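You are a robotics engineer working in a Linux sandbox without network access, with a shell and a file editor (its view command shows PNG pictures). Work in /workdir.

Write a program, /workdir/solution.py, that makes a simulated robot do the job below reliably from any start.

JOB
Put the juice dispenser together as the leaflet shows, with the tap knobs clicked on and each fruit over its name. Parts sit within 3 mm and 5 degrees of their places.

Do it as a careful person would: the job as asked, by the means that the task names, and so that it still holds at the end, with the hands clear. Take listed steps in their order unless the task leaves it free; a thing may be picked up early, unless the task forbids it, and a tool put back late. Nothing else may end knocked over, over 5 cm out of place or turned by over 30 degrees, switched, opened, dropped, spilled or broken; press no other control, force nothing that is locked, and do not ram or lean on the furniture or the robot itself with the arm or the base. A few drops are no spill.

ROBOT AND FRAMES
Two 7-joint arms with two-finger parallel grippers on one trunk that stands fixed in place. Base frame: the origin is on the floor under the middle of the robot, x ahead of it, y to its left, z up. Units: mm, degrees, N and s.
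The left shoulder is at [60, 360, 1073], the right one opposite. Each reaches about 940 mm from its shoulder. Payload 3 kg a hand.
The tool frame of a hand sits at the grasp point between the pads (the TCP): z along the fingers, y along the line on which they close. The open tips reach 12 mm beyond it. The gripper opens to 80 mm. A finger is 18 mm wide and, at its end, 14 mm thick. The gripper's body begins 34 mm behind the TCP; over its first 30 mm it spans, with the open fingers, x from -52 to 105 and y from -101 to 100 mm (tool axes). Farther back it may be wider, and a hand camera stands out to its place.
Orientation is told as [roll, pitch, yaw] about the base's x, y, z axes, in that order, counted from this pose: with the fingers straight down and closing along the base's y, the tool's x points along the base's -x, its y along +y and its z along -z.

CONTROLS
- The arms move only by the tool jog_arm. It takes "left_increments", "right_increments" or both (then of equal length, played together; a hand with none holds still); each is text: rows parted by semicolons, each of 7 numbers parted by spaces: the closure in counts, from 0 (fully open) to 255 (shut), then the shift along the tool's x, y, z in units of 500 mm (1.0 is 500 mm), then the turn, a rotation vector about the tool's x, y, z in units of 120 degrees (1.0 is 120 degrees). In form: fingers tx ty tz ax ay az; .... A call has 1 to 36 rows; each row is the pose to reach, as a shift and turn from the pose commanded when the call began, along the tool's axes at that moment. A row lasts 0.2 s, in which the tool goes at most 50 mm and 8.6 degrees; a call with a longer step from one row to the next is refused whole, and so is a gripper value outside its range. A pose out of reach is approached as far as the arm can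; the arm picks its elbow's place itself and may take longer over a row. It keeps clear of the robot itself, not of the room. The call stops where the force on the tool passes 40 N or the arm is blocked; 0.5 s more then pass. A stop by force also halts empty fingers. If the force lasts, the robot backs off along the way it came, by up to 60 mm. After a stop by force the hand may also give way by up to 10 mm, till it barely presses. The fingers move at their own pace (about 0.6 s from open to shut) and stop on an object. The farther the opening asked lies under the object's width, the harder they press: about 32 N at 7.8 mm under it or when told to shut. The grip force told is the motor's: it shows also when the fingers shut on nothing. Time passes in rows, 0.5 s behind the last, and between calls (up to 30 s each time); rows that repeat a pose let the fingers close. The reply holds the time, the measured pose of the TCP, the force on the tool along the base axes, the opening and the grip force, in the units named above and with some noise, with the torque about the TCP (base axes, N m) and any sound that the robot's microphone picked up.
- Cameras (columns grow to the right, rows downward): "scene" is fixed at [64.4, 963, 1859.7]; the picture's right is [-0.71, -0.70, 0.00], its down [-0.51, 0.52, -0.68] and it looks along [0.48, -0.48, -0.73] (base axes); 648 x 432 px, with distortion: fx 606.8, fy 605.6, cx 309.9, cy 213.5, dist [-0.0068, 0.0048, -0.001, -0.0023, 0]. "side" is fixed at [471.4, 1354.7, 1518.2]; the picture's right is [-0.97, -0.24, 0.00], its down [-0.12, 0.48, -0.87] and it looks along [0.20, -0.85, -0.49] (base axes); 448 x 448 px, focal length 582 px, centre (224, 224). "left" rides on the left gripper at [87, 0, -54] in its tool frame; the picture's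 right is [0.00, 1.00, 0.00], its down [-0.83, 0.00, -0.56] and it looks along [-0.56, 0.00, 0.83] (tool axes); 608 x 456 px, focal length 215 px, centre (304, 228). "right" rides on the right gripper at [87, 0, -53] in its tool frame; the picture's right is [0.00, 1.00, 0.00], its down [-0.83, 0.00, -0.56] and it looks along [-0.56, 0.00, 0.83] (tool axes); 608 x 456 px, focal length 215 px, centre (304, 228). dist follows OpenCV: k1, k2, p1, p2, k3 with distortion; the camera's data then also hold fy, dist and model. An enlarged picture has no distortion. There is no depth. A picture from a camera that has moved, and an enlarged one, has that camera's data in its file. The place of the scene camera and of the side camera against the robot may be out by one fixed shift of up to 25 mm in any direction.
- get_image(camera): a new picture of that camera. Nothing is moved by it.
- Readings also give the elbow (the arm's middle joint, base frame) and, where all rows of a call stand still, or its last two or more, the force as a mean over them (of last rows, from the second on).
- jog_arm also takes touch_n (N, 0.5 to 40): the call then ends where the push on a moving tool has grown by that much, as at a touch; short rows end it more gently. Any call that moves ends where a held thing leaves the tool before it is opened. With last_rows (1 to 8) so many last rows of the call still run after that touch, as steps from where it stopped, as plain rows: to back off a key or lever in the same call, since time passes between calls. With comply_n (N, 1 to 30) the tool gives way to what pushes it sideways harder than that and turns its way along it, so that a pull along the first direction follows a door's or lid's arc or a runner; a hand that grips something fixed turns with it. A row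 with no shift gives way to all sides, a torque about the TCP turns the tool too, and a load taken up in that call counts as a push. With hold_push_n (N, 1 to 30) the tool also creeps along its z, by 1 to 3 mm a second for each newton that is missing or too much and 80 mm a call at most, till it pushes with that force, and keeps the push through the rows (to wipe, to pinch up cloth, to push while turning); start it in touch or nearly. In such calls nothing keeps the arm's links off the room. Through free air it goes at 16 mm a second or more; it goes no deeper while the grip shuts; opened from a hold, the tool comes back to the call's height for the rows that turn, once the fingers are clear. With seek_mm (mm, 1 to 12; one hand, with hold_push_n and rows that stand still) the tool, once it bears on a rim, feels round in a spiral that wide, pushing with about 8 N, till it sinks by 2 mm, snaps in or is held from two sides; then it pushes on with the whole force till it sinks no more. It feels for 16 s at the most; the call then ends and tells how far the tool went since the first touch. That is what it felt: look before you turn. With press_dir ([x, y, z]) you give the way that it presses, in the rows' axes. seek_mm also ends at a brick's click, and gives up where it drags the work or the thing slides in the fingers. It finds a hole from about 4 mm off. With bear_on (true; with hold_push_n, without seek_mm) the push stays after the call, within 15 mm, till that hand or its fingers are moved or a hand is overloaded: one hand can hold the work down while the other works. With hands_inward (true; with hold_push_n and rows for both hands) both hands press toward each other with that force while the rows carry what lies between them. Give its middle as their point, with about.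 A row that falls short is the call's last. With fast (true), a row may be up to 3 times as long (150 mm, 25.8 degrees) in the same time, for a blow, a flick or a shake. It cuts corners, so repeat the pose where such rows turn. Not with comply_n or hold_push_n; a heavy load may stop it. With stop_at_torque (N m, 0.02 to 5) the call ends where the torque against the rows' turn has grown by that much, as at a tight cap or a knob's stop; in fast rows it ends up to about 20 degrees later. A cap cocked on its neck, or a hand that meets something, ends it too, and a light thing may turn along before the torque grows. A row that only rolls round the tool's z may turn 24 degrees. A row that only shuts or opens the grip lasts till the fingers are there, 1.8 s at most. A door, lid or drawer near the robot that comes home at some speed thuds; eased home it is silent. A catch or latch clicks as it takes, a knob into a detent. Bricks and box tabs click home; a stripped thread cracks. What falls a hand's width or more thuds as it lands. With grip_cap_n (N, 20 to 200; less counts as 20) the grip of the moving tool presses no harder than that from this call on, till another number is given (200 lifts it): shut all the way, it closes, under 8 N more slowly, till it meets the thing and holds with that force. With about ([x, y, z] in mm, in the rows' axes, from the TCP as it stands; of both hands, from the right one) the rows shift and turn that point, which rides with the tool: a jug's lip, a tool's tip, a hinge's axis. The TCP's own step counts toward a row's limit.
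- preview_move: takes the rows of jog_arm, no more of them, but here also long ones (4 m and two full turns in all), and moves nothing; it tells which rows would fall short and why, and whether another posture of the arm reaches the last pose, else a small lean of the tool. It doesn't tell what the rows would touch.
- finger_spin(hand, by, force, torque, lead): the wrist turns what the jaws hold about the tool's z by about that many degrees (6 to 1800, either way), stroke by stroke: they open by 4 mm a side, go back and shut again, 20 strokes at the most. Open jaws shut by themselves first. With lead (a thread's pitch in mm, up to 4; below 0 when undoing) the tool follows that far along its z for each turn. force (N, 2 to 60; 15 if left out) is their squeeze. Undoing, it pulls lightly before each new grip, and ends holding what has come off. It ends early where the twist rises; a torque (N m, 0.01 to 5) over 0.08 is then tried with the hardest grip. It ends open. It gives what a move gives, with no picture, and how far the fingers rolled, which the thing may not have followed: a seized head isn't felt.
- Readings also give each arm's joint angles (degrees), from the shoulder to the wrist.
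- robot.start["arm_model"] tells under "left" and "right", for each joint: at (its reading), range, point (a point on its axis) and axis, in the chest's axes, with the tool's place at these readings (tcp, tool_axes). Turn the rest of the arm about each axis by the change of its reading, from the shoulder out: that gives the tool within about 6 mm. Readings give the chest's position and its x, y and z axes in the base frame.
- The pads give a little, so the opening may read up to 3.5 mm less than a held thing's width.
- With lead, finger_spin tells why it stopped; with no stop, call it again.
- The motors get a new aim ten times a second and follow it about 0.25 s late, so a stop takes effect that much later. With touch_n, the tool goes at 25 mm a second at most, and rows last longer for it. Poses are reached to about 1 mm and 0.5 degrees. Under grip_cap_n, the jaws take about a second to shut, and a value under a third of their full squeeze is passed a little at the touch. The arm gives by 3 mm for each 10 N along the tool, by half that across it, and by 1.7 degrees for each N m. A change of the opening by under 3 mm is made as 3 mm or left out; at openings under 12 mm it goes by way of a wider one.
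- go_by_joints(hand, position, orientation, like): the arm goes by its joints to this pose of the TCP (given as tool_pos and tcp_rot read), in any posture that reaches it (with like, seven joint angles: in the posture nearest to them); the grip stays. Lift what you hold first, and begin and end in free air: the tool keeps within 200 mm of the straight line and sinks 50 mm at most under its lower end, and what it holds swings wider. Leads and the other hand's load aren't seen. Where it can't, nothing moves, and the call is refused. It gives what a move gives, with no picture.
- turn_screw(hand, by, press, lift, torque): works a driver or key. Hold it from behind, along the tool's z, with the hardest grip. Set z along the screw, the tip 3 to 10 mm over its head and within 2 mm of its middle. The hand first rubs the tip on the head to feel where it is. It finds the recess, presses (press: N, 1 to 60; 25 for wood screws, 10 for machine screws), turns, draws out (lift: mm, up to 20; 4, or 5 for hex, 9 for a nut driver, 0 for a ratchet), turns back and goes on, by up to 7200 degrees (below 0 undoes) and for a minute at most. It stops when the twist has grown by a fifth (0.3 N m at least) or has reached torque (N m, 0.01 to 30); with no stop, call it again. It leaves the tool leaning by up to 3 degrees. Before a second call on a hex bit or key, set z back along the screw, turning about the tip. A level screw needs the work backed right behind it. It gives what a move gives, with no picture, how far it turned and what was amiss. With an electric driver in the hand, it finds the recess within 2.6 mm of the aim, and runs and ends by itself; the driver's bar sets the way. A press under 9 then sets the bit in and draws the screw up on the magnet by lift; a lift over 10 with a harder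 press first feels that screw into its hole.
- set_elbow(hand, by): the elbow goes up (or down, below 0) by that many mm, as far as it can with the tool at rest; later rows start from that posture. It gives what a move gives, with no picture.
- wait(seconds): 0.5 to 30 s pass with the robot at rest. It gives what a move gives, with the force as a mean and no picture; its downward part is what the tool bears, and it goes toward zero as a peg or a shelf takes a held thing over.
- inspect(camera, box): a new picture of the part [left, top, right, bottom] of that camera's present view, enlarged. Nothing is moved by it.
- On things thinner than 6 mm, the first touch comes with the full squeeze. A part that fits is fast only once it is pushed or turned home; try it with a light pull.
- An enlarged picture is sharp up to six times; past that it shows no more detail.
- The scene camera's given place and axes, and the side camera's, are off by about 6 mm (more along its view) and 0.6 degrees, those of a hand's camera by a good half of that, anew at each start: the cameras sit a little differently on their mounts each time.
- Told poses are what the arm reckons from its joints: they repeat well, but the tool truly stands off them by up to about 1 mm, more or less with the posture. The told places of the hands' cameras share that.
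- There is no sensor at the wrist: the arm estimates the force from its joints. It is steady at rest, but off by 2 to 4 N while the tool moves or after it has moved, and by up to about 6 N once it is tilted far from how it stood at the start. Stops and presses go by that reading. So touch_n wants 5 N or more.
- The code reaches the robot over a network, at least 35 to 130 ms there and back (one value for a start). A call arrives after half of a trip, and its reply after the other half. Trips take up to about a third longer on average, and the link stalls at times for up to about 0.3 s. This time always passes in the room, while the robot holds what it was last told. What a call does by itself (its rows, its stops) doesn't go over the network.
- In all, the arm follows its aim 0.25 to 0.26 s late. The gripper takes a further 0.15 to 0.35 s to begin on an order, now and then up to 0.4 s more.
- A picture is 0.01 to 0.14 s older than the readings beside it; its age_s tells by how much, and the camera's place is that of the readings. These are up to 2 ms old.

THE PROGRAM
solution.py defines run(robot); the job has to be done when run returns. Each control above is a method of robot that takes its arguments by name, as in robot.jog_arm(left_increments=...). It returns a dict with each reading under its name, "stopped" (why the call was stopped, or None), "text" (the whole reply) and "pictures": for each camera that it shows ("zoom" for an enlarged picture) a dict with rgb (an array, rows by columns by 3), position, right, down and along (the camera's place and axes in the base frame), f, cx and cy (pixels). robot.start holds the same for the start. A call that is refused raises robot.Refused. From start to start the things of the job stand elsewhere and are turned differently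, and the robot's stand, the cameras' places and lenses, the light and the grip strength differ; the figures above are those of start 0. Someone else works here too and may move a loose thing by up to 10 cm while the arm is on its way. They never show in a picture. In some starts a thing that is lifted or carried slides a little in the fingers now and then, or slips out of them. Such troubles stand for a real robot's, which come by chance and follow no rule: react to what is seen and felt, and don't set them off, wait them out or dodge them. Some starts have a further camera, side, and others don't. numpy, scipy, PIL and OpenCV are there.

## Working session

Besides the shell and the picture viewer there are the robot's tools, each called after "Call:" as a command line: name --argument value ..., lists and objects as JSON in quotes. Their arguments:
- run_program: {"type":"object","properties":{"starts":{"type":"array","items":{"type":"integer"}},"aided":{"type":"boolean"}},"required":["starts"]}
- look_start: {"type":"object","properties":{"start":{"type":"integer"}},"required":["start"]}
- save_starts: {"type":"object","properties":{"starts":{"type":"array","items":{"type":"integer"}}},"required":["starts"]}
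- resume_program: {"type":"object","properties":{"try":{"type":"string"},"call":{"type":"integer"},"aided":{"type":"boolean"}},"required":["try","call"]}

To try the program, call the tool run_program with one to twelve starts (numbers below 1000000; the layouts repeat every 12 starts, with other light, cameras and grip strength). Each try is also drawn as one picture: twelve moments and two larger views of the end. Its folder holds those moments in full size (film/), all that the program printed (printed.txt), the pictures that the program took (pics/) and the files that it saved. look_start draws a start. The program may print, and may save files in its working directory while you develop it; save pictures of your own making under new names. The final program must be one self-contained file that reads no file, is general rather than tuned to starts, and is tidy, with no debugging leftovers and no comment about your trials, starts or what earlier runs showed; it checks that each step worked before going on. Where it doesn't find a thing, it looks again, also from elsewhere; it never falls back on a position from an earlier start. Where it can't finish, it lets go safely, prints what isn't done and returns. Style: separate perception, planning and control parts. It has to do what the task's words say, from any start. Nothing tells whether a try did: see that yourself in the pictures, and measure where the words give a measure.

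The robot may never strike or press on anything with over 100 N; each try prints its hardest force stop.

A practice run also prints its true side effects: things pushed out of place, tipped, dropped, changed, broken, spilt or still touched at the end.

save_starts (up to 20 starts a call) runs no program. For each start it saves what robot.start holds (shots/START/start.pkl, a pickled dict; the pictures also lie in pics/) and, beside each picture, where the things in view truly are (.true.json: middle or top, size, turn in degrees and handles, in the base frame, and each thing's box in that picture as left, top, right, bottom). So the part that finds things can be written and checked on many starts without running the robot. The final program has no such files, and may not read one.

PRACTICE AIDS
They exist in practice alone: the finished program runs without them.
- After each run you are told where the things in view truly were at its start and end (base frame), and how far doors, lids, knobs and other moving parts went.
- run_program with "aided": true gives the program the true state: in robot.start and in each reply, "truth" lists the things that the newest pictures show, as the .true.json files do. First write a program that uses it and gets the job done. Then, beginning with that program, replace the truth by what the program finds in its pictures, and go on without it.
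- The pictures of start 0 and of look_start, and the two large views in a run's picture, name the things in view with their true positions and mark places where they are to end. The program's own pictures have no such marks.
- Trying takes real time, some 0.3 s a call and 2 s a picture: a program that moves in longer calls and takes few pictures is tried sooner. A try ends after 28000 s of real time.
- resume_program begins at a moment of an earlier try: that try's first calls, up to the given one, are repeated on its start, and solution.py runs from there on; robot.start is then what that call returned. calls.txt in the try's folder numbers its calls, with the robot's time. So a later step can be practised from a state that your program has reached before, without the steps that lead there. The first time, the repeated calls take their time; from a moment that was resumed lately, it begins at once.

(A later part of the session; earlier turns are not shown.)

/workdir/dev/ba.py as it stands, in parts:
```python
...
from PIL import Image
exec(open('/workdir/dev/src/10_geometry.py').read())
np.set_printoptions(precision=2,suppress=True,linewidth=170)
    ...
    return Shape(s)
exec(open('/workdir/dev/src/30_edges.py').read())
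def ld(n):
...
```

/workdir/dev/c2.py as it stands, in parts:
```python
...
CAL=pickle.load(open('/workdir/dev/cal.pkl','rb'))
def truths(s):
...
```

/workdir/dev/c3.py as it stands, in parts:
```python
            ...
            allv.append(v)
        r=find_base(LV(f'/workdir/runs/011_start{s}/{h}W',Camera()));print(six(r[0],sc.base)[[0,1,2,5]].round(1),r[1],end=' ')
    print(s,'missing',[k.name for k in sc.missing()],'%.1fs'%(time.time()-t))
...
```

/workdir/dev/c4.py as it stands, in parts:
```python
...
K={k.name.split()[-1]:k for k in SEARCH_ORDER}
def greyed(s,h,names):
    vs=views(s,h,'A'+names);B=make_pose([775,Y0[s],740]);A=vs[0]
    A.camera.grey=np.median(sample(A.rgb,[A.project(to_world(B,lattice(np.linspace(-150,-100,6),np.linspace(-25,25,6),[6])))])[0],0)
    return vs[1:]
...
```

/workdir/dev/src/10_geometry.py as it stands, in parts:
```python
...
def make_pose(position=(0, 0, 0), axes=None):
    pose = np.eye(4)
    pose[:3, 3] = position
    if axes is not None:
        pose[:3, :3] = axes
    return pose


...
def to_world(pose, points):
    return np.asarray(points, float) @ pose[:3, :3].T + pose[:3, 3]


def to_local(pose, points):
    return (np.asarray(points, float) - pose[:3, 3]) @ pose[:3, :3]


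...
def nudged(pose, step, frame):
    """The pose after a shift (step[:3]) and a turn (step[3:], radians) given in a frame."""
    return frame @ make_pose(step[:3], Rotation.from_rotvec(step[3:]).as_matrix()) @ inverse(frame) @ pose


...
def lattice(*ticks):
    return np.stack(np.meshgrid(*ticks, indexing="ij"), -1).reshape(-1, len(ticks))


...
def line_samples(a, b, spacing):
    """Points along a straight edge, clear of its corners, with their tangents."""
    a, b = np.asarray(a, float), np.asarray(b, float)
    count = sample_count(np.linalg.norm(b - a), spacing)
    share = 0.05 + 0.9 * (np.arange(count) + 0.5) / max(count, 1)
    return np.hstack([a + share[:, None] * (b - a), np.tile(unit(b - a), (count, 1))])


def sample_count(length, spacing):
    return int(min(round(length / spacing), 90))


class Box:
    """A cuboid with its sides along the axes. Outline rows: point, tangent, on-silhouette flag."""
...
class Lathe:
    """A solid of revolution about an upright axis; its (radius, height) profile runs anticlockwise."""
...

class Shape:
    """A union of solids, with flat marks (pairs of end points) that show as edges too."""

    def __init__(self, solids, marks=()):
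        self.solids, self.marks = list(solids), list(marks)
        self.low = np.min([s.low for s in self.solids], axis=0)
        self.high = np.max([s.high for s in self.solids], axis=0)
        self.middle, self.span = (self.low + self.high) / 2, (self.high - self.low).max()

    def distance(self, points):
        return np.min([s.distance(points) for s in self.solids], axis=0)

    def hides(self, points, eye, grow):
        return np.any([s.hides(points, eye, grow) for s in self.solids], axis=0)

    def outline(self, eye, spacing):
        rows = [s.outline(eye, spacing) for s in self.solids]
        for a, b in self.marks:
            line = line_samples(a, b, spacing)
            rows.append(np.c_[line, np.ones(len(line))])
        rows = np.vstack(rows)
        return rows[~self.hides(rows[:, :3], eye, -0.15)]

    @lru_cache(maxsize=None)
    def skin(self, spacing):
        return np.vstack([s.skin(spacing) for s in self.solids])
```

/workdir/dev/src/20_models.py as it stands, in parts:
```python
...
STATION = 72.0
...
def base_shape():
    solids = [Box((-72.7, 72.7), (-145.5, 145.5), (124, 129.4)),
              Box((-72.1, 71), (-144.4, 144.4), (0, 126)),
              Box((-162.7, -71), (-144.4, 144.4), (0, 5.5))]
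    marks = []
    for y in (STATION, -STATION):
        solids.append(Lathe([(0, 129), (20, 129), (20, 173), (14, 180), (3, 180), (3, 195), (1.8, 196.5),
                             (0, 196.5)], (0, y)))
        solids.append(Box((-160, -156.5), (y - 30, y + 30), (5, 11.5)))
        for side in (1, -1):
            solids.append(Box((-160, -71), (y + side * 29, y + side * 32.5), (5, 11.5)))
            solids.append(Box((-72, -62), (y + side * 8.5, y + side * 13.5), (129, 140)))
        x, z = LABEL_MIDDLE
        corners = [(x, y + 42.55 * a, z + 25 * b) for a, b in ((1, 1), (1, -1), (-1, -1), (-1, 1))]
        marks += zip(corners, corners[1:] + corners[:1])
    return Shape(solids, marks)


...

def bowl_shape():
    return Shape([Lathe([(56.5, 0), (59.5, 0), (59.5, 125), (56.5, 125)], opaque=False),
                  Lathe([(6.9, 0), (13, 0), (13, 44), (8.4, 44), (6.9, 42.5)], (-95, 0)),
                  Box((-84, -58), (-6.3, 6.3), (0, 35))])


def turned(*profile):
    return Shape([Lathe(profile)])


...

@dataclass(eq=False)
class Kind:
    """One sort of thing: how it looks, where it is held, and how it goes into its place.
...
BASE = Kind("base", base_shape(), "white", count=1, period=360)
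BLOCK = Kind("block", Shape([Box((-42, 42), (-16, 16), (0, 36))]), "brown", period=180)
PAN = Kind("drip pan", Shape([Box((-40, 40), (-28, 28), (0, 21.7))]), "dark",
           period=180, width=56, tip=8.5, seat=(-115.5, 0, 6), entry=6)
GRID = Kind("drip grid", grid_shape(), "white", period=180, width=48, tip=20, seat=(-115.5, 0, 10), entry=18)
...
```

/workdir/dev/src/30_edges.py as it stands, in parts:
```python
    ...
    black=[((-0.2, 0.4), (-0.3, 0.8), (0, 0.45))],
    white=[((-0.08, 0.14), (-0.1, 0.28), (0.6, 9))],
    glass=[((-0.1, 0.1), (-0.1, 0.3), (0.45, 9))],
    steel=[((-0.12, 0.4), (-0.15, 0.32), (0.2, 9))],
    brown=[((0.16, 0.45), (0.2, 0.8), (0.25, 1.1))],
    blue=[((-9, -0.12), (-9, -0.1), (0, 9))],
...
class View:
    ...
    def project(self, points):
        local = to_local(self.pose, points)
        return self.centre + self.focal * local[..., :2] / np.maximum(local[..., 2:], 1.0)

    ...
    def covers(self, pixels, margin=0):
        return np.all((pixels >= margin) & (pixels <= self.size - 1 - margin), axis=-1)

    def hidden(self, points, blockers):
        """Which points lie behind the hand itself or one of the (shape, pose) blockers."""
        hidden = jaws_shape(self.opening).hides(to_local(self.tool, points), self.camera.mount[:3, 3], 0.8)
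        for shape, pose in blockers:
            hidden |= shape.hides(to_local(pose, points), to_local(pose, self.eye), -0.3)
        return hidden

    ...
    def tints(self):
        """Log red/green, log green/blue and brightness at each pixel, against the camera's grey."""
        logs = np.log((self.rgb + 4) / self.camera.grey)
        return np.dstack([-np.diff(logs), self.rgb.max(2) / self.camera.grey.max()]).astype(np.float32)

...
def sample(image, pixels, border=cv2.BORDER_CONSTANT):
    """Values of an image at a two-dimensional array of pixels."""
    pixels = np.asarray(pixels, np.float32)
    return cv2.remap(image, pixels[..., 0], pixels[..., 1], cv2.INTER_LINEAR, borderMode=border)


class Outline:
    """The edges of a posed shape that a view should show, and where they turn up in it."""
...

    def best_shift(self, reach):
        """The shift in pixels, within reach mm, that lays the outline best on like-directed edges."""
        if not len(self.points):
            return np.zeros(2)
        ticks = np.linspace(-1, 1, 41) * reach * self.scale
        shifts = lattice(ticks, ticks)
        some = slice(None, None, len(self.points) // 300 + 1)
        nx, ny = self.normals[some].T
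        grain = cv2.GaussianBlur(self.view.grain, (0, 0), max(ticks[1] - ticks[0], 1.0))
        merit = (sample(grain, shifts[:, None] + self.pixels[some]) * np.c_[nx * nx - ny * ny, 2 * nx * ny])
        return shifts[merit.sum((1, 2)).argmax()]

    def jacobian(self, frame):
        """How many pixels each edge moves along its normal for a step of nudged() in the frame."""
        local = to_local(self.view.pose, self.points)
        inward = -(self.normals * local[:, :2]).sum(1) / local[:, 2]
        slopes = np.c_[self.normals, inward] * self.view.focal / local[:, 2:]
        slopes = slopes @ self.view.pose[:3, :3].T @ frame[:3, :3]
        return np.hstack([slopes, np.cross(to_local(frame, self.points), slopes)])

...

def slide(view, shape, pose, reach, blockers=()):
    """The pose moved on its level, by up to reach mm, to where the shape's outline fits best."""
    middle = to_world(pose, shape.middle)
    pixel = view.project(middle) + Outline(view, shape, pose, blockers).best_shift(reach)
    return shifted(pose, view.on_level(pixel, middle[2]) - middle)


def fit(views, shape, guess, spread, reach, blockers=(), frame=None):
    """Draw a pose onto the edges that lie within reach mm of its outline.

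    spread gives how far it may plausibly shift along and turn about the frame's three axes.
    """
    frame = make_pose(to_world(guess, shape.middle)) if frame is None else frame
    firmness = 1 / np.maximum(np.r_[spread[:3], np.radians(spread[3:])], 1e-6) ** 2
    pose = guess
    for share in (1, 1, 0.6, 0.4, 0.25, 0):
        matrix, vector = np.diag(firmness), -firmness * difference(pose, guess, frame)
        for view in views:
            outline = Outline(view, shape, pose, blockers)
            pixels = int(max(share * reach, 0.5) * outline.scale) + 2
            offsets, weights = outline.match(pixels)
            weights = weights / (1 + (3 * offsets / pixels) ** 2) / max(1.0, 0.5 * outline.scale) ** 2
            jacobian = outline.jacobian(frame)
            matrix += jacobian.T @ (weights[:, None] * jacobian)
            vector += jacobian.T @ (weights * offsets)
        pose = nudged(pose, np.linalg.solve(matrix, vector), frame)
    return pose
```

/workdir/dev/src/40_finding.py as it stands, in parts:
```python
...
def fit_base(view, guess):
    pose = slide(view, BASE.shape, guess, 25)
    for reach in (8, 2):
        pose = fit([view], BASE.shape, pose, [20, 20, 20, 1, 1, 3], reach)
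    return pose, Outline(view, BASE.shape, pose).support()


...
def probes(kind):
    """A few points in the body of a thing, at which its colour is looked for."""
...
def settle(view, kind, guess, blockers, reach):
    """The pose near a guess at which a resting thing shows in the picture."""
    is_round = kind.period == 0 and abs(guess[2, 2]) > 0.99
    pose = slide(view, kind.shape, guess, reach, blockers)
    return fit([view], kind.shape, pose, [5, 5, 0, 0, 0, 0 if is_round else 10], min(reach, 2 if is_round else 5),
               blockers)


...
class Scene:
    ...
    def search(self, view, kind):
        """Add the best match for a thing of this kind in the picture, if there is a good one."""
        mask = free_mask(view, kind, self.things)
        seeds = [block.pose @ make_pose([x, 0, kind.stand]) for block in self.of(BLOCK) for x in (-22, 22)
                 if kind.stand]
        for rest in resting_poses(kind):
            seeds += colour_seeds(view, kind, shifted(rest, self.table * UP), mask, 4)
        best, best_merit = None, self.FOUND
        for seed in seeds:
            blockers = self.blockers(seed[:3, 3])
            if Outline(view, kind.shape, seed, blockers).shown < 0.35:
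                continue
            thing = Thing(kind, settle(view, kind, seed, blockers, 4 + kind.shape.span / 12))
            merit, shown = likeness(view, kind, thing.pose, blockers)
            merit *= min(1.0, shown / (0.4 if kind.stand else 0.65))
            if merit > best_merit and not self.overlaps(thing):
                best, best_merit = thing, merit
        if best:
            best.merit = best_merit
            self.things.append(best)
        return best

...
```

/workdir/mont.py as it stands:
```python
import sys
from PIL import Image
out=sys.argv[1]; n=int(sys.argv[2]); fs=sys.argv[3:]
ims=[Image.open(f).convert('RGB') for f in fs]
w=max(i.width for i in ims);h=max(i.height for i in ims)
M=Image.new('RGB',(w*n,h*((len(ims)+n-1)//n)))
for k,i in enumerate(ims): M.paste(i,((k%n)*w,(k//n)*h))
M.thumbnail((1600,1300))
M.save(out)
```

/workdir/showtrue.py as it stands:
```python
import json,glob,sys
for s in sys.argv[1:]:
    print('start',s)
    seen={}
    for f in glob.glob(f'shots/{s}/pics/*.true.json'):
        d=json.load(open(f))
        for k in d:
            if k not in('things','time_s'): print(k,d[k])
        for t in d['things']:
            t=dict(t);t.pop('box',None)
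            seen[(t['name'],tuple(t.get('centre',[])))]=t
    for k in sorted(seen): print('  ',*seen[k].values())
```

View /tmp/m.png

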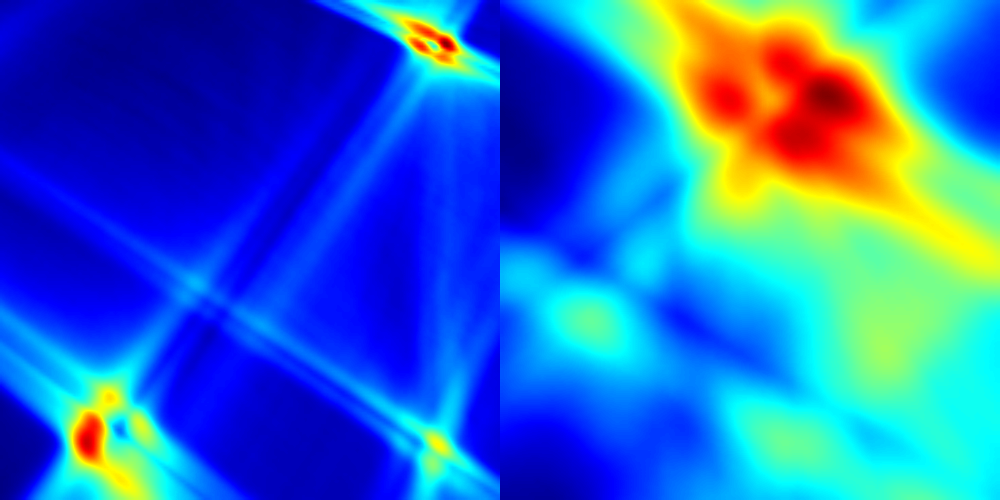

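```bash
cd /workdir && python3 showtrue.py 0 | head -30; python3 mont.py /tmp/m.png 3 runs/010_start2/{bowl_held,bowl_above,bowl_done,paddle_held,paddle_above,piston_held,piston_above,knob_held,knob_above}.png; cat runs/010_start2/log.txt | head -40
```

```text
start 0
   bowl lid [843.0, 516.0, 756.0] [124.0, 124.0, 33.0] -74.0 0 [740.0, 773.0]
   bowl lid [852.0, -312.0, 756.0] [124.0, 124.0, 33.0] -90.0 0 [740.0, 773.0]
   bowl seal [592.0, 452.0, 746.0] [55.0, 55.0, 12.0] -98.0 0 [740.0, 752.0]
   bowl seal [645.0, -277.0, 746.0] [55.0, 55.0, 12.0] -91.0 0 [740.0, 752.0]
   dispenser bowl [826.0, -140.0, 802.0] [119.0, 167.0, 125.0] -90.0 0 [740.0, 865.0]
   dispenser bowl [826.0, 340.0, 802.0] [119.0, 167.0, 125.0] -90.0 0 [740.0, 865.0]
   drip grid [597.0, 377.0, 754.0] [48.0, 72.0, 28.0] -91.0 0 [740.0, 768.0]
   drip grid [635.0, -201.0, 754.0] [48.0, 72.0, 28.0] -76.0 0 [740.0, 768.0]
   drip pan [611.0, 303.0, 751.0] [56.0, 80.0, 22.0] -87.0 0 [740.0, 762.0]
   drip pan [625.0, -101.0, 751.0] [56.0, 80.0, 22.0] -108.0 0 [740.0, 762.0]
   mango topper [757.0, -205.0, 787.0] [36.0, 36.0, 59.0] -90.0 0 [758.0, 817.0]
   paddle bearing [640.0, -384.0, 748.0] [13.0, 13.0, 16.0] -67.0 0 [740.0, 756.0]
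   paddle bearing [697.0, 594.0, 748.0] [13.0, 13.0, 16.0] -63.0 0 [740.0, 756.0]
   stirring paddle [705.0, 503.0, 790.0] [72.0, 72.0, 100.0] -95.0 0 [740.0, 840.0]
   stirring paddle [727.0, -309.0, 790.0] [72.0, 72.0, 100.0] -94.0 0 [740.0, 840.0]
   tap piston [713.0, 405.0, 769.0] [22.0, 22.0, 55.0] -90.0 0 [742.0, 797.0]
r exact 771.7 -72.9 960.0 F -1 -1 -1 w 68.0 0   | seal 775 -72 z898-922 t11
r shut 771.9 -73.5 920.0 F -1 -2 -2 w 54.7 33   | seal 775 -72 z898-922 t11
r push 916 771.9 -73.5 920.0 F -2 -3 4 w 54.7 33   | seal 775 -72 z898-921 t11
r push 912 771.8 -73.5 919.9 F -3 -3 10 w 54.7 32   | seal 775 -72 z898-921 t11
r push 908 771.8 -73.5 919.8 F -4 -4 16 w 54.7 33   | seal 775 -72 z898-921 t11
r push 904 771.7 -73.8 919.8 F -6 -5 22 w 54.7 32   | seal 775 -72 z898-921 t11
r push 900 771.7 -73.9 919.6 F -7 -6 28 w 54.7 32   | seal 775 -72 z898-921 t11
r push 896 771.6 -73.9 919.2 F -9 -6 34 w 54.7 33   | seal 775 -72 z898-920 t11
r open 771.8 -73.8 919.2 F 0 -1 -2 w 67.7 0   | seal 775 -72 z898-920 t10
l exact 849.8 298.2 910.3 F 0 1 0 w 23.8 0   | bowl 826 240 z740-865 t0
l grip 850.3 298.2 860.4 F 0 0 1 w 2.7 33   | bowl 827 240 z740-865 t0
l up 849.9 297.4 1080.5 F 1 1 -1 w 2.7 33   | bowl 826 241 z956-1085 t2
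l exact 774.5 129.5 1059.8 F 0 1 -1 w 2.7 33   | bowl 751 73 z936-1065 t2
l exact 775.0 130.0 1014.2 F 0 1 0 w 2.7 32   | bowl 752 73 z890-1019 t2
l push 1010 774.5 129.6 1010.3 F 0 1 -1 w 2.7 33   | bowl 752 73 z886-1015 t2
l push 1006 775.0 129.9 1006.4 F 1 1 -2 w 2.7 32   | bowl 752 73 z882-1011 t2
l push 1002 774.5 129.5 1002.2 F 1 1 -1 w 2.7 32   | bowl 752 72 z879-1007 t1
l push 998 774.6 129.2 998.7 F 1 0 2 w 2.7 32   | bowl 751 71 z877-1003 t0
l push 994 774.5 129.5 993.7 F -1 0 0 w 2.7 33   | bowl 751 72 z872-999 t0
l push 990 774.2 129.6 991.0 F 0 1 2 w 2.7 33   | bowl 751 72 z870-996 t0
l push 986 774.0 129.8 990.5 F -1 2 8 w 2.7 33   | bowl 751 72 z870-995 t0
l push 982 774.0 129.8 990.5 F -2 2 13 w 2.7 33   | bowl 751 72 z870-995 t0
l push 978 774.1 129.7 990.4 F -4 4 19 w 2.7 33   | bowl 751 72 z870-995 t0
l push 974 774.1 129.7 990.3 F -6 5 25 w 2.7 33   | bowl 751 72 z870-995 t0
l push 970 774.1 129.7 990.3 F -7 6 31 w 2.7 32   | bowl 751 72 z870-995 t0
l open 774.6 129.5 989.9 F 0 0 1 w 23.8 0   | bowl 751 72 z870-995 t0
l away 754.3 130.6 1089.6 F 1 1 1 w 23.8 0   | bowl 751 72 z870-995 t0
l exact 702.0 395.3 886.9 F 2 1 0 w 29.9 0   | paddle 702 396 z740-840 t0
l grip 701.7 396.1 837.2 F 0 1 1 w 12.9 33   | paddle 702 396 z740-840 t0
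l up 702.6 396.3 1110.4 F 0 0 1 w 12.9 33   | paddle 703 396 z1013-1113 t0
l exact 774.7 72.2 1015.2 F 1 1 0 w 12.9 32   | paddle 776 72 z918-1018 t0
l push 1011 774.7 71.9 1011.0 F 1 1 0 w 12.9 33   | paddle 776 72 z914-1014 t0
l push 1007 774.8 71.8 1007.2 F 1 1 1 w 12.9 33   | paddle 776 72 z910-1010 t0
l push 1003 774.7 72.1 1003.2 F 0 1 2 w 12.9 32   | paddle 776 72 z906-1006 t0
l push 999 774.7 72.0 999.0 F 0 0 2 w 12.9 33   | paddle 776 72 z902-1002 t0
l push 995 774.9 71.8 995.4 F 0 1 0 w 12.9 33   | paddle 776 72 z898-999 t0
l push 991 774.9 72.0 991.6 F 1 1 1 w 12.9 33   | paddle 776 72 z894-995 t0
l push 987 775.0 72.0 987.5 F 2 1 1 w 12.9 32   | paddle 776 72 z890-991 t0
l push 983 775.2 72.0 986.2 F 0 1 6 w 12.9 32   | paddle 776 72 z889-989 t0
l push 979 775.3 71.9 986.2 F 0 2 12 w 12.9 33   | paddle 776 72 z889-989 t0
```

View /tmp/m.png

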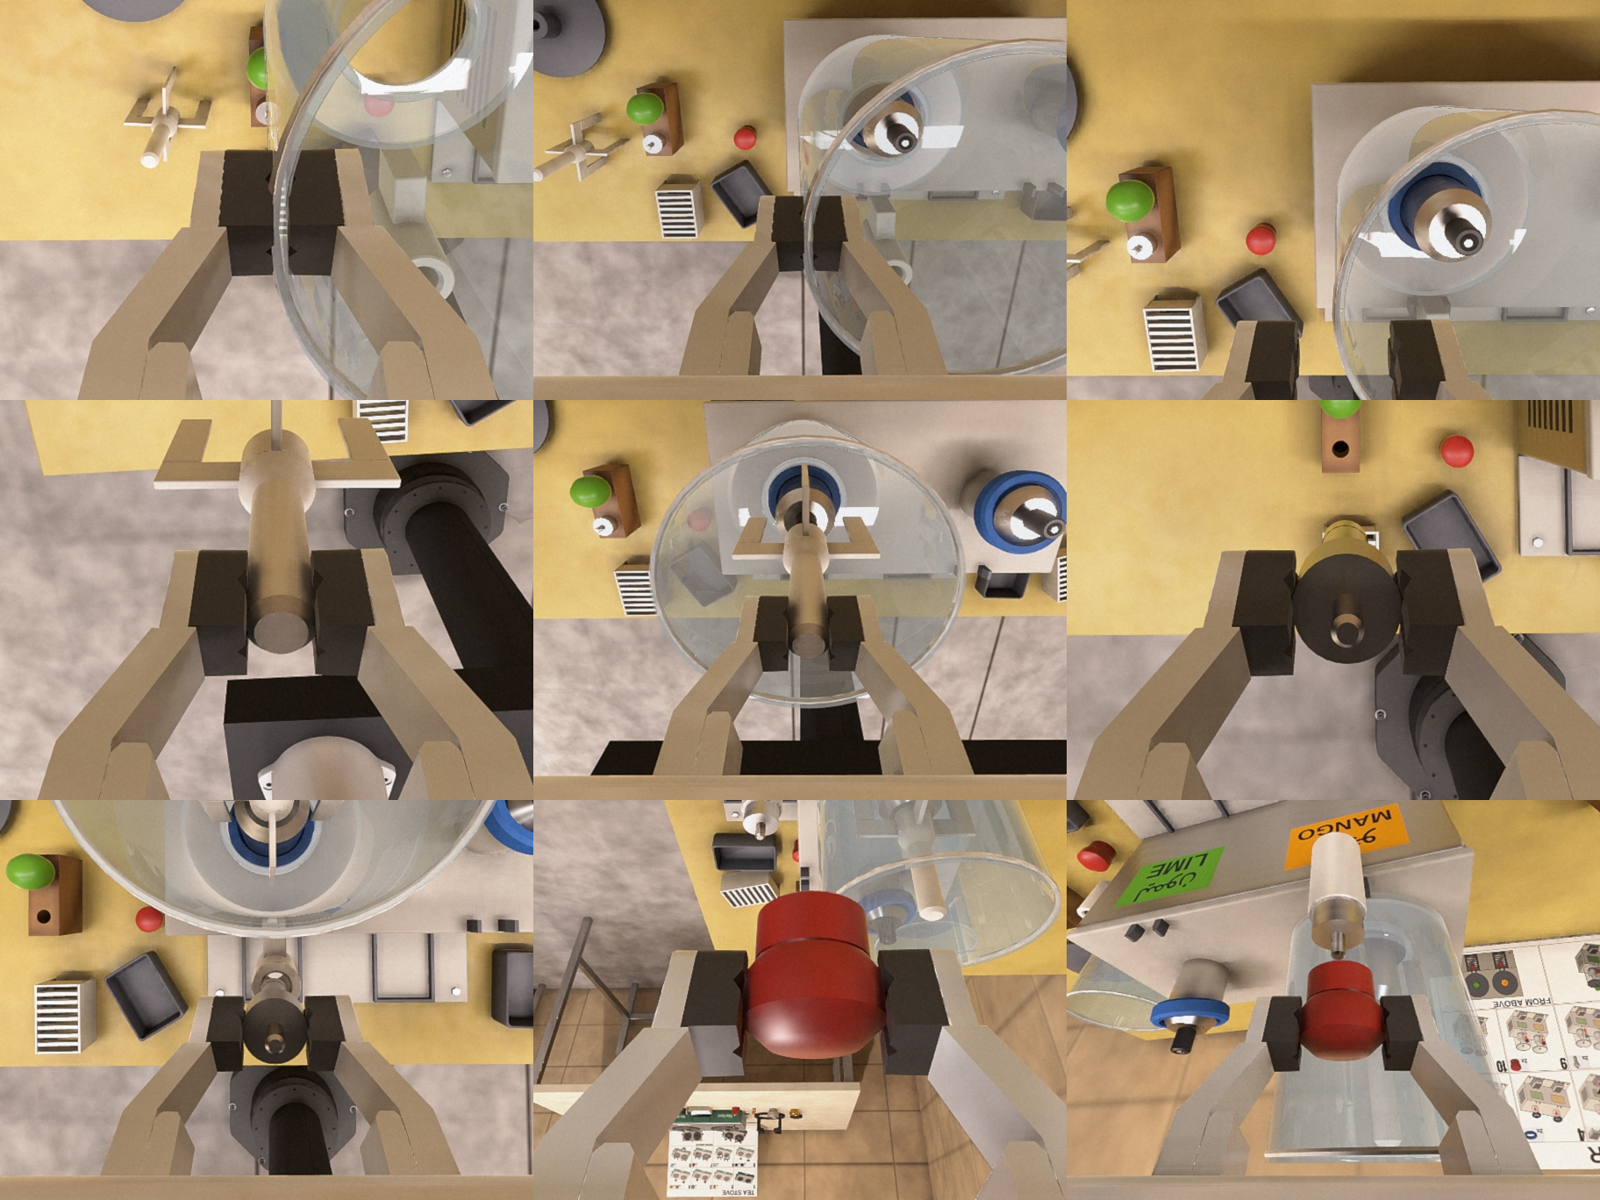

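```bash
cd /workdir && cat > dev/c6.py <<'EOF'
exec(open('/workdir/dev/c4.py').read())
S={}
for s,h in CAL:
    D,E=greyed(s,h,'DE')
    for v in (D,):
        S.setdefault('table',[]).append(np.median(v.tints.reshape(-1,3),0)[None])
    T=[(K[n],p) for n,p in truths(s)]
    for k,p in T:
        for v in(D,E):
            P=to_world(p,probes(k));px=v.project(P)
            if v.covers(px).all():
                ok=~v.hidden(P,[(a.shape,b) for a,b in T if b is not p])
                if ok.sum()>10: S.setdefault(k.name,[]).append(sample(v.tints,[px[ok]])[0])
for n,a in S.items():
    m=np.array([np.median(x,0) for x in a]);a=np.vstack(a);print(n.ljust(10),*[np.percentile(a[:,k],[5,25,50,75,95]) for k in range(3)],'| medians',m.min(0),m.max(0))
import pickle
m=pickle.load(open('/workdir/shots/0/start.pkl','rb'))['arm_model']
print({k:[j['range'] for j in v['joints']] if isinstance(v,dict) and 'joints' in v else v for k,v in m.items()})
EOF
python3 dev/c6.py; python3 mont.py /tmp/m.png 4 $(for s in 0 1 2 3 4 5 6 7 8 9 10 11; do ls shots/$s/pics/*scene.png; done)
```

```text
table      [0.09 0.1  0.1  0.11 0.11] [0.38 0.41 0.42 0.43 0.44] [0.85 0.9  0.97 1.04 1.09] | medians [0.07 0.35 0.77] [0.11 0.45 1.09]
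drip pan   [-0.05 -0.04 -0.03 -0.01  0.08] [-0.12 -0.11 -0.09 -0.07  0.08] [0.12 0.26 0.41 0.5  0.58] | medians [-0.05 -0.11  0.3 ] [-0.02 -0.08  0.51]
drip grid  [-0.07 -0.02 -0.    0.01  0.06] [-0.07 -0.02 -0.01  0.    0.16] [0.61 1.01 1.2  1.3  1.42] | medians [-0.08 -0.09  0.94] [ 0.01 -0.    1.38]
seal       [-0.56 -0.53 -0.51 -0.49 -0.41] [-0.57 -0.55 -0.54 -0.53 -0.49] [0.66 0.84 0.93 1.01 1.16] | medians [-0.56 -0.57  0.7 ] [-0.47 -0.51  1.13]
bearing    [-0.    0.03  0.08  0.13  0.19] [-0.04  0.01  0.17  0.44  0.61] [0.07 0.25 0.32 0.39 0.56] | medians [0.03 0.04 0.24] [0.14 0.36 0.39]
bowl       [-0.03 -0.01  0.01  0.04  0.09] [-0.03 -0.01  0.05  0.14  0.25] [0.59 0.76 0.89 1.09 1.32] | medians [-0.01  0.03  0.72] [0.02 0.07 1.01]
paddle     [-0.01  0.02  0.04  0.07  0.14] [-0.01  0.06  0.11  0.19  0.4 ] [0.67 0.87 1.01 1.13 1.32] | medians [0.02 0.07 0.74] [0.09 0.21 1.26]
lid        [-0.04 -0.03 -0.03 -0.02 -0.01] [-0.11 -0.1  -0.1  -0.09 -0.08] [0.3  0.45 0.52 0.59 0.71] | medians [-0.03 -0.1   0.39] [-0.02 -0.08  0.61]
block      [0.14 0.24 0.27 0.28 0.31] [0.17 0.25 0.33 0.37 0.52] [0.52 0.67 0.77 0.84 0.93] | medians [0.22 0.2  0.63] [0.28 0.35 0.91]
piston     [-0.07 -0.02  0.04  0.1   0.22] [-0.1  -0.04  0.04  0.12  0.24] [0.5  0.59 0.68 1.01 1.4 ] | medians [-0.1  -0.11  0.5 ] [0.12 0.14 1.42]
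lime       [-0.49 -0.47 -0.45 -0.42 -0.33] [0.54 0.96 1.1  1.16 1.23] [0.69 0.84 0.92 1.   1.12] | medians [-0.47  1.07  0.83] [-0.42  1.12  1.03]
mango      [0.23 0.33 0.38 0.41 0.48] [0.63 1.26 1.76 2.01 2.29] [0.88 1.03 1.22 1.33 1.44] | medians [0.26 1.04 0.95] [0.42 2.   1.41]
{'left': {'at': [7.74, 1.26, 5.04, 103.12, -0.13, 75.6, 12.74], 'range': [[-164.0, 164.0], [-99.0, 99.0], [-164.0, 164.0], [6.0, 174.0], [-164.0, 164.0], [-33.0, 179.0], [-209.0, 119.0]], 'point': [[60.0, 360.0, 0.0], [60.0, 360.0, 0.0], [66.9, 359.1, 315.9], [147.3, 340.8, 314.1], [530.0, 253.9, 298.7], [530.0, 253.9, 298.7], [615.9, 234.4, 191.7]], 'axis': [[0.0, 0.0, -1.0], [0.1347, 0.9909, 0.0], [-0.0217, 0.003, -0.9998], [0.2213, 0.9752, -0.0019], [-0.9446, 0.2148, 0.2483], [0.2218, 0.9751, 0.0003], [-0.0004, -0.0002, 1.0]], 'slides': [False, False, False, False, False, False, False], 'tcp': [615.9, 234.5, 91.7], 'tool_axes': [[-1.0, 0.0014, -0.0004], [0.0014, 1.0, 0.0002], [0.0004, 0.0002, -1.0]]}, 'right': {'at': [10.83, -17.9, 8.79, 124.66, 2.88, 73.1, 18.49], 'range': [[-164.0, 164.0], [-99.0, 99.0], [-164.0, 164.0], [6.0, 174.0], [-164.0, 164.0], [-33.0, 179.0], [-209.0, 119.0]], 'point': [[60.0, -360.0, 0.0], [60.0, -360.0, 0.0], [-35.4, -378.2, 300.7], [38.4, -351.3, 325.8], [408.5, -224.0, 292.7], [408.5, -224.0, 292.7], [492.0, -196.2, 185.7]], 'axis': [[0.0, 0.0, 1.0], [-0.1878, 0.9822, 0.0], [-0.3019, -0.0577, 0.9516], [-0.3285, 0.9433, -0.047], [0.9078, 0.3016, -0.2913], [-0.315, 0.9491, 0.0012], [-0.0009, 0.0009, -1.0]], 'slides': [False, False, False, False, False, False, False], 'tcp': [491.9, -196.1, 85.7], 'tool_axes': [[-1.0, 0.0023, 0.0009], [0.0023, 1.0, 0.0009], [-0.0009, 0.0009, -1.0]]}}
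```

View /tmp/m.png

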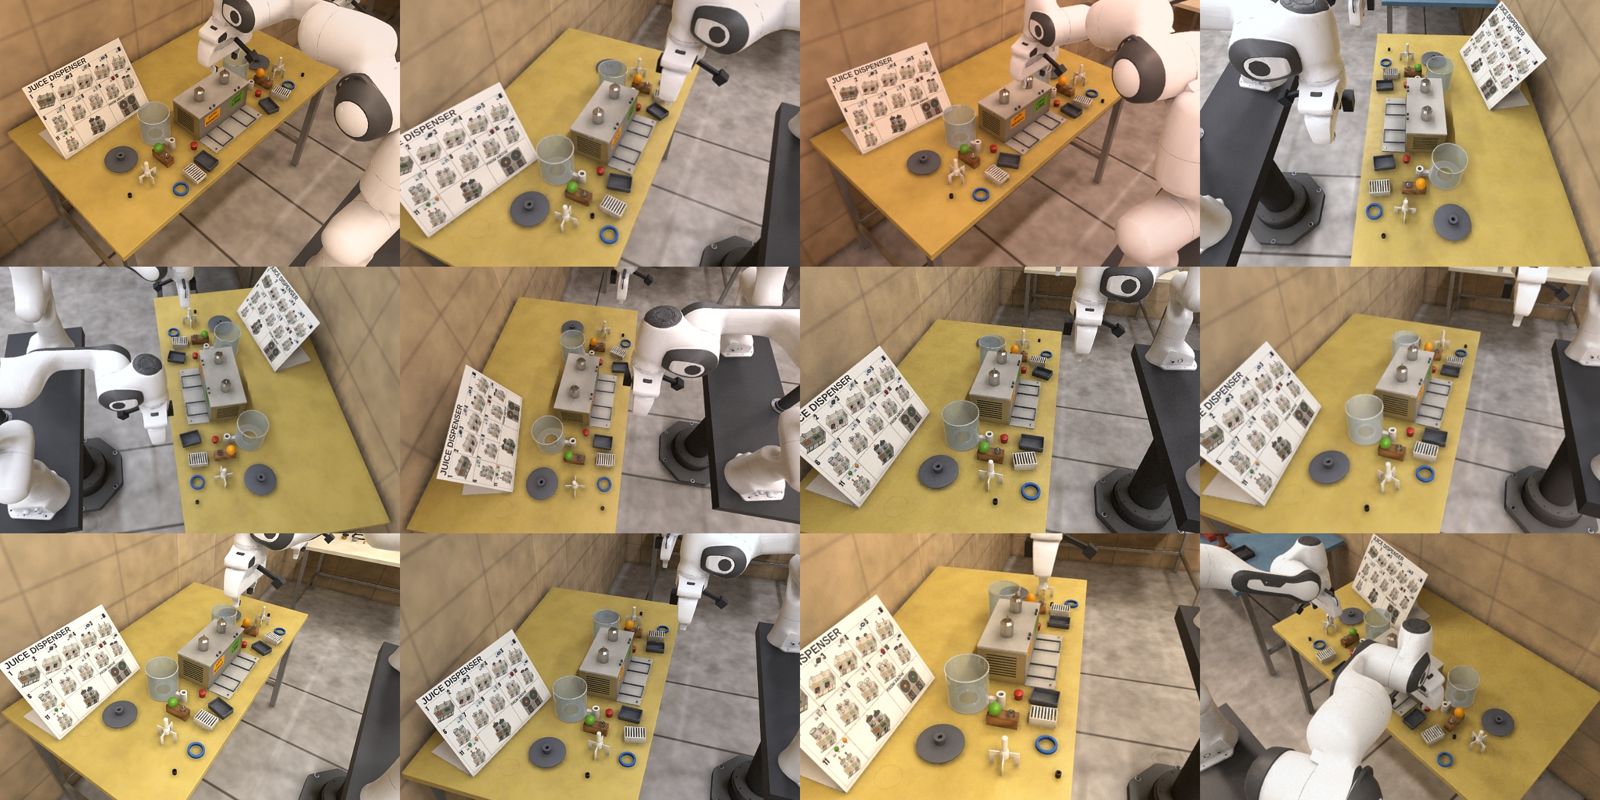

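```bash
cd /workdir && df -h . | tail -1 && python3 - <<'EOF'
import re
def sub(f,a,b):
    s=open(f).read();assert s.count(a)==1,(f,a,s.count(a));open(f,'w').write(s.replace(a,b))
g='dev/src/10_geometry.py';m='dev/src/20_models.py';e='dev/src/30_edges.py';f='dev/src/40_finding.py'
s=open(g).read()
s=s[:s.index('class Shape:')]+'''class Line:
    """A straight edge without a body."""

    def __init__(self, a, b):
        self.ends = a, b
        self.low, self.high = np.minimum(a, b), np.maximum(a, b)

    def outline(self, eye, spacing):
        line = line_samples(*self.ends, spacing)
        return np.c_[line, np.ones(len(line))]


class Ring:
    """A level, circular edge without a body."""

    def __init__(self, radius, height):
        self.radius, self.height = radius, height

    def outline(self, eye, spacing):
        angles = np.linspace(0, 2 * np.pi, sample_count(2 * np.pi * self.radius, spacing), endpoint=False)
        cos, sin, one = np.cos(angles), np.sin(angles), np.ones(len(angles))
        return np.c_[self.radius * cos, self.radius * sin, self.height * one, -sin, cos, 0 * one, one]


class Shape:
    """A union of solids. Pictures show their edges, unless other edges are named."""

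    def __init__(self, solids, edges=None):
        self.solids, self.edges = solids, edges or solids
        self.low = np.min([s.low for s in solids or edges], axis=0)
        self.high = np.max([s.high for s in solids or edges], axis=0)
        self.middle, self.span = (self.low + self.high) / 2, (self.high - self.low).max()

    def corners(self, margin=0):
        return lattice(*zip(self.low - margin, self.high + margin))

    def distance(self, points):
        return np.min([s.distance(points) for s in self.solids], axis=0)

    def hides(self, points, eye, grow):
        hidden = np.zeros(len(points), bool)
        for solid in self.solids:
            hidden |= solid.hides(points, eye, grow)
        return hidden

    def outline(self, eye, spacing):
        rows = np.vstack([edge.outline(eye, spacing) for edge in self.edges])
        return rows[~self.hides(rows[:, :3], eye, -0.15)]

    @lru_cache(maxsize=None)
    def skin(self, spacing):
        return np.vstack([s.skin(spacing) for s in self.solids])
'''
open(g,'w').write(s)
sub(m,"    marks = []\n    for y in (STATION","    labels = []\n    for y in (STATION")
sub(m,"        marks += zip(corners, corners[1:] + corners[:1])\n    return Shape(solids, marks)\n",'''        labels += map(Line, corners, corners[1:] + corners[:1])
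    return Shape(solids, solids + labels)


def pan_shape():
    solids, edges = [Box((-39.5, 39.5), (-27.5, 27.5), (0, 3))], []
    for side in (1, -1):
        solids += [Box((side * 39.5, side * 37.3), (-27.5, 27.5), (0, 21.4)),
                   Box((-39.5, 39.5), (side * 27.5, side * 25.3), (0, 21.4))]
        for x, y, z in ((39.55, 27.55, 21.5), (37.3, 25.3, 21.4), (39.55, 27.55, 0.7)):
            edges += [Line((side * x, -24, z), (side * x, 24, z)), Line((-37, side * y, z), (37, side * y, z))]
    return Shape(solids, edges)
''')
s=open(m).read();a=s.index('def bowl_shape');b=s.index('def turned')
s=s[:a]+'''def bowl_shape():
    glass = Lathe([(28, 0), (60, 0), (60, 125), (57, 125), (57, 6), (28, 6)], opaque=False)
    tap = [Lathe([(6.9, 0), (13, 0), (13, 44), (8.4, 44), (6.9, 42.5)], (-95, 0)),
           Box((-84, -58), (-6.3, 6.3), (0, 35))]
    return Shape([glass] + tap, [Ring(60.7, 123.3), Ring(57.9, 123.3), Ring(60, 5), Ring(28, 6)] + tap)


'''+s[b:]
a=s.index('    marks = []\n    for side in (1, -1):\n        marks += [((8.8');b=s.index('@dataclass(eq=False)\nclass Kind')
s=s[:a]+'''    edges = []
    for side in (1, -1):
        edges += [Line((8.8, side * 49.25, -6), (8.8, side * 49.25, 9)),
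                  Line((8.8, side * 48.15, -6.1), (-8.8, side * 48.15, -6.1)),
                  Line((-8.8, side * 40.5, -6.1), (-8.8, side * 48, -6.1))]
    return Shape([], edges)


'''+s[b:]
open(m,'w').write(s)
sub(m,'''Shape([Box((-40, 40), (-28, 28), (0, 21.7))]), "dark",
           period''','pan_shape(), "dark", period')
sub(e,'white=[((-0.08, 0.14), (-0.1, 0.28), (0.6, 9))]','white=[((-0.2, 0.14), (-0.25, 0.28), (0.6, 9))]')
sub(e,'steel=[((-0.12, 0.4), (-0.15, 0.32), (0.2, 9))]','steel=[((-0.2, 0.4), (-0.25, 0.32), (0.2, 9))]')
sub(e,'brown=[((0.16, 0.45), (0.2, 0.8), (0.25, 1.1))]','brown=[((0.19, 0.45), (0.1, 0.7), (0.25, 1.1))]')
s=open(e).read();a=s.index('    def best_shift');b=s.index('    def jacobian');s=s[:a]+s[b:]
a=s.index('def slide(');b=s.index('def fit(')
s=s[:a]+'''def scan(view, shape, guess, reaches, blockers=(), frame=None):
    """Try poses within reach along and about a frame's axes; give the one best met by like-directed edges."""
    outline = Outline(view, shape, guess, blockers)
    if not len(outline.points):
        return guess
    frame = make_pose(to_world(guess, shape.middle)) if frame is None else frame
    ticks = np.linspace(-1, 1, 31 if np.count_nonzero(reaches) < 3 else 17)
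    steps = lattice(*(ticks * reach if reach else [0] for reach in np.r_[reaches[:3], np.radians(reaches[3:])]))
    some = slice(None, None, len(outline.points) // 200 + 1)
    points = to_local(frame, outline.points[some]) @ Rotation.from_rotvec(-steps[:, 3:]).as_matrix()
    pixels = view.project(to_world(frame, points + steps[:, None, :3]))
    grain = cv2.GaussianBlur(view.grain, (0, 0), max(1.4 * max(reaches[:3]) * outline.scale / len(ticks), 1.0))
    nx, ny = outline.normals[some].T
    merit = (sample(grain, pixels) * np.c_[nx * nx - ny * ny, 2 * nx * ny]).sum((1, 2))
    return nudged(guess, steps[merit.argmax()], frame)


'''+s[b:]
open(e,'w').write(s)
sub(f,'slide(view, BASE.shape, guess, 25)','scan(view, BASE.shape, guess, [20, 20, 0, 0, 0, 0])')
sub(f,'''    pose = slide(view, kind.shape, guess, reach, blockers)
    return fit([view], kind.shape, pose, [5, 5, 0, 0, 0, 0 if is_round else 10], min(reach, 2 if is_round else 5),
               blockers)''','''    pose = scan(view, kind.shape, guess, [reach, reach, 0, 0, 0, 0 if is_round else 14], blockers)
    return fit([view], kind.shape, pose, [5, 5, 0, 0, 0, 0 if is_round else 10], 2, blockers)''')
sub(f,'            best.merit = best_merit\n','            best.merit = best_merit  # DEV\n')
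EOF
sed -i 's/^        r=find_base/        #r=find_base/' dev/c3.py; time python3 dev/c3.py 11
```

```text
/dev/vda        252G  2.1G   80G   3% /
0 missing [] 15.2s
   BAD bearing [627.69 387.77 740.  ] [ -69.31 -206.23    0.      0.     -0.      0.  ] 0.6521739130434783
   BAD bowl [ 850.14 -140.56  740.  ] [   0.14   -0.56   -0.      0.      0.   -143.47] 0.75
1 missing [] 15.9s
   BAD bearing [614.47 306.81 740.  ] [-51.53 -40.19   0.     0.    -0.     0.  ] 0.7272727272727273
   BAD bowl [ 848.28 -240.89  740.  ] [  -1.72   -0.89   -0.      0.      0.   -161.11] 0.7322274881516587
3 missing [] 16.9s
   BAD bowl [849.61 340.6  740.  ] [ -0.39   0.6   -0.    -0.     0.   158.33] 0.7476415094339622
   BAD bowl [ 849.53 -140.06  740.  ] [ -0.47  -0.06  -0.     0.    -0.   -93.62] 0.7965686274509803
5 missing [] 18.3s
   BAD bowl [ 849.57 -140.24  740.  ] [  -0.43   -0.24   -0.      0.      0.   -122.8 ] 0.7535211267605634
6 missing [] 17.0s
   BAD bearing [644.96 389.09 740.  ] [ -43.04 -168.91   -0.      0.     -0.      0.  ] 0.6667853052503713
   BAD bowl [ 849.34 -140.27  740.  ] [  -0.66   -0.27   -0.      0.      0.   -148.44] 0.7446808510638298
7 missing [] 15.5s
   BAD bowl [850.36 440.05 740.  ] [  0.36   0.05  -0.    -0.     0.   146.18] 0.7389277389277389
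   BAD bowl [849.31 -40.94 740.  ] [ -0.69  -0.94   0.     0.    -0.   -92.48] 0.7397959183673469
   BAD bearing [749.27 -29.05 740.  ] [151.27 223.95   0.     0.     0.     0.  ] 0.7692307692307693
8 missing [] 16.9s
   BAD bowl [849.19 340.11 740.  ] [-0.81  0.11 -0.   -0.    0.   95.28] 0.7579462102689487
   BAD bowl [ 850.5  -139.81  740.  ] [   0.5     0.19   -0.      0.     -0.   -110.59] 0.7482352941176471
11 missing [] 17.6s
   BAD bowl [850.94 340.06 740.  ] [  0.94   0.06  -0.    -0.     0.   148.62] 0.7274881516587678
   BAD bowl [ 849.29 -140.01  740.  ] [  -0.71   -0.01   -0.      0.     -0.   -128.58] 0.7488262910798122
lid      16 median [0.73 0.   0.97] max [1.69 0.  ] min merit 0.94
lime     8 median [0.58 0.   1.  ] max [1.25 0.  ] min merit 0.98
bowl     16 median [  0.71 116.69   0.75] max [  1.93 161.11] min merit 0.73
paddle   16 median [1.08 0.19 0.7 ] max [1.71 0.61] min merit 0.63
block    16 median [0.81 0.52 0.8 ] max [1.74 1.58] min merit 0.69
piston   16 median [0.67 0.   0.82] max [1.54 0.  ] min merit 0.72
bearing  16 median [1.51 0.   0.96] max [270.25   0.  ] min merit 0.65
pan      16 median [0.87 0.3  0.9 ] max [1.45 0.67] min merit 0.67
seal     16 median [0.92 0.   0.89] max [1.84 0.  ] min merit 0.77
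knob     16 median [0.  0.  0.9] max [0. 0.] min merit 0.75
grid     16 median [0.89 0.19 0.88] max [1.67 0.38] min merit 0.80
mango    8 median [0.87 0.   0.97] max [1.59 0.  ] min merit 0.79
real	2m14.675s
user	2m5.367s
sys	0m13.016s
```

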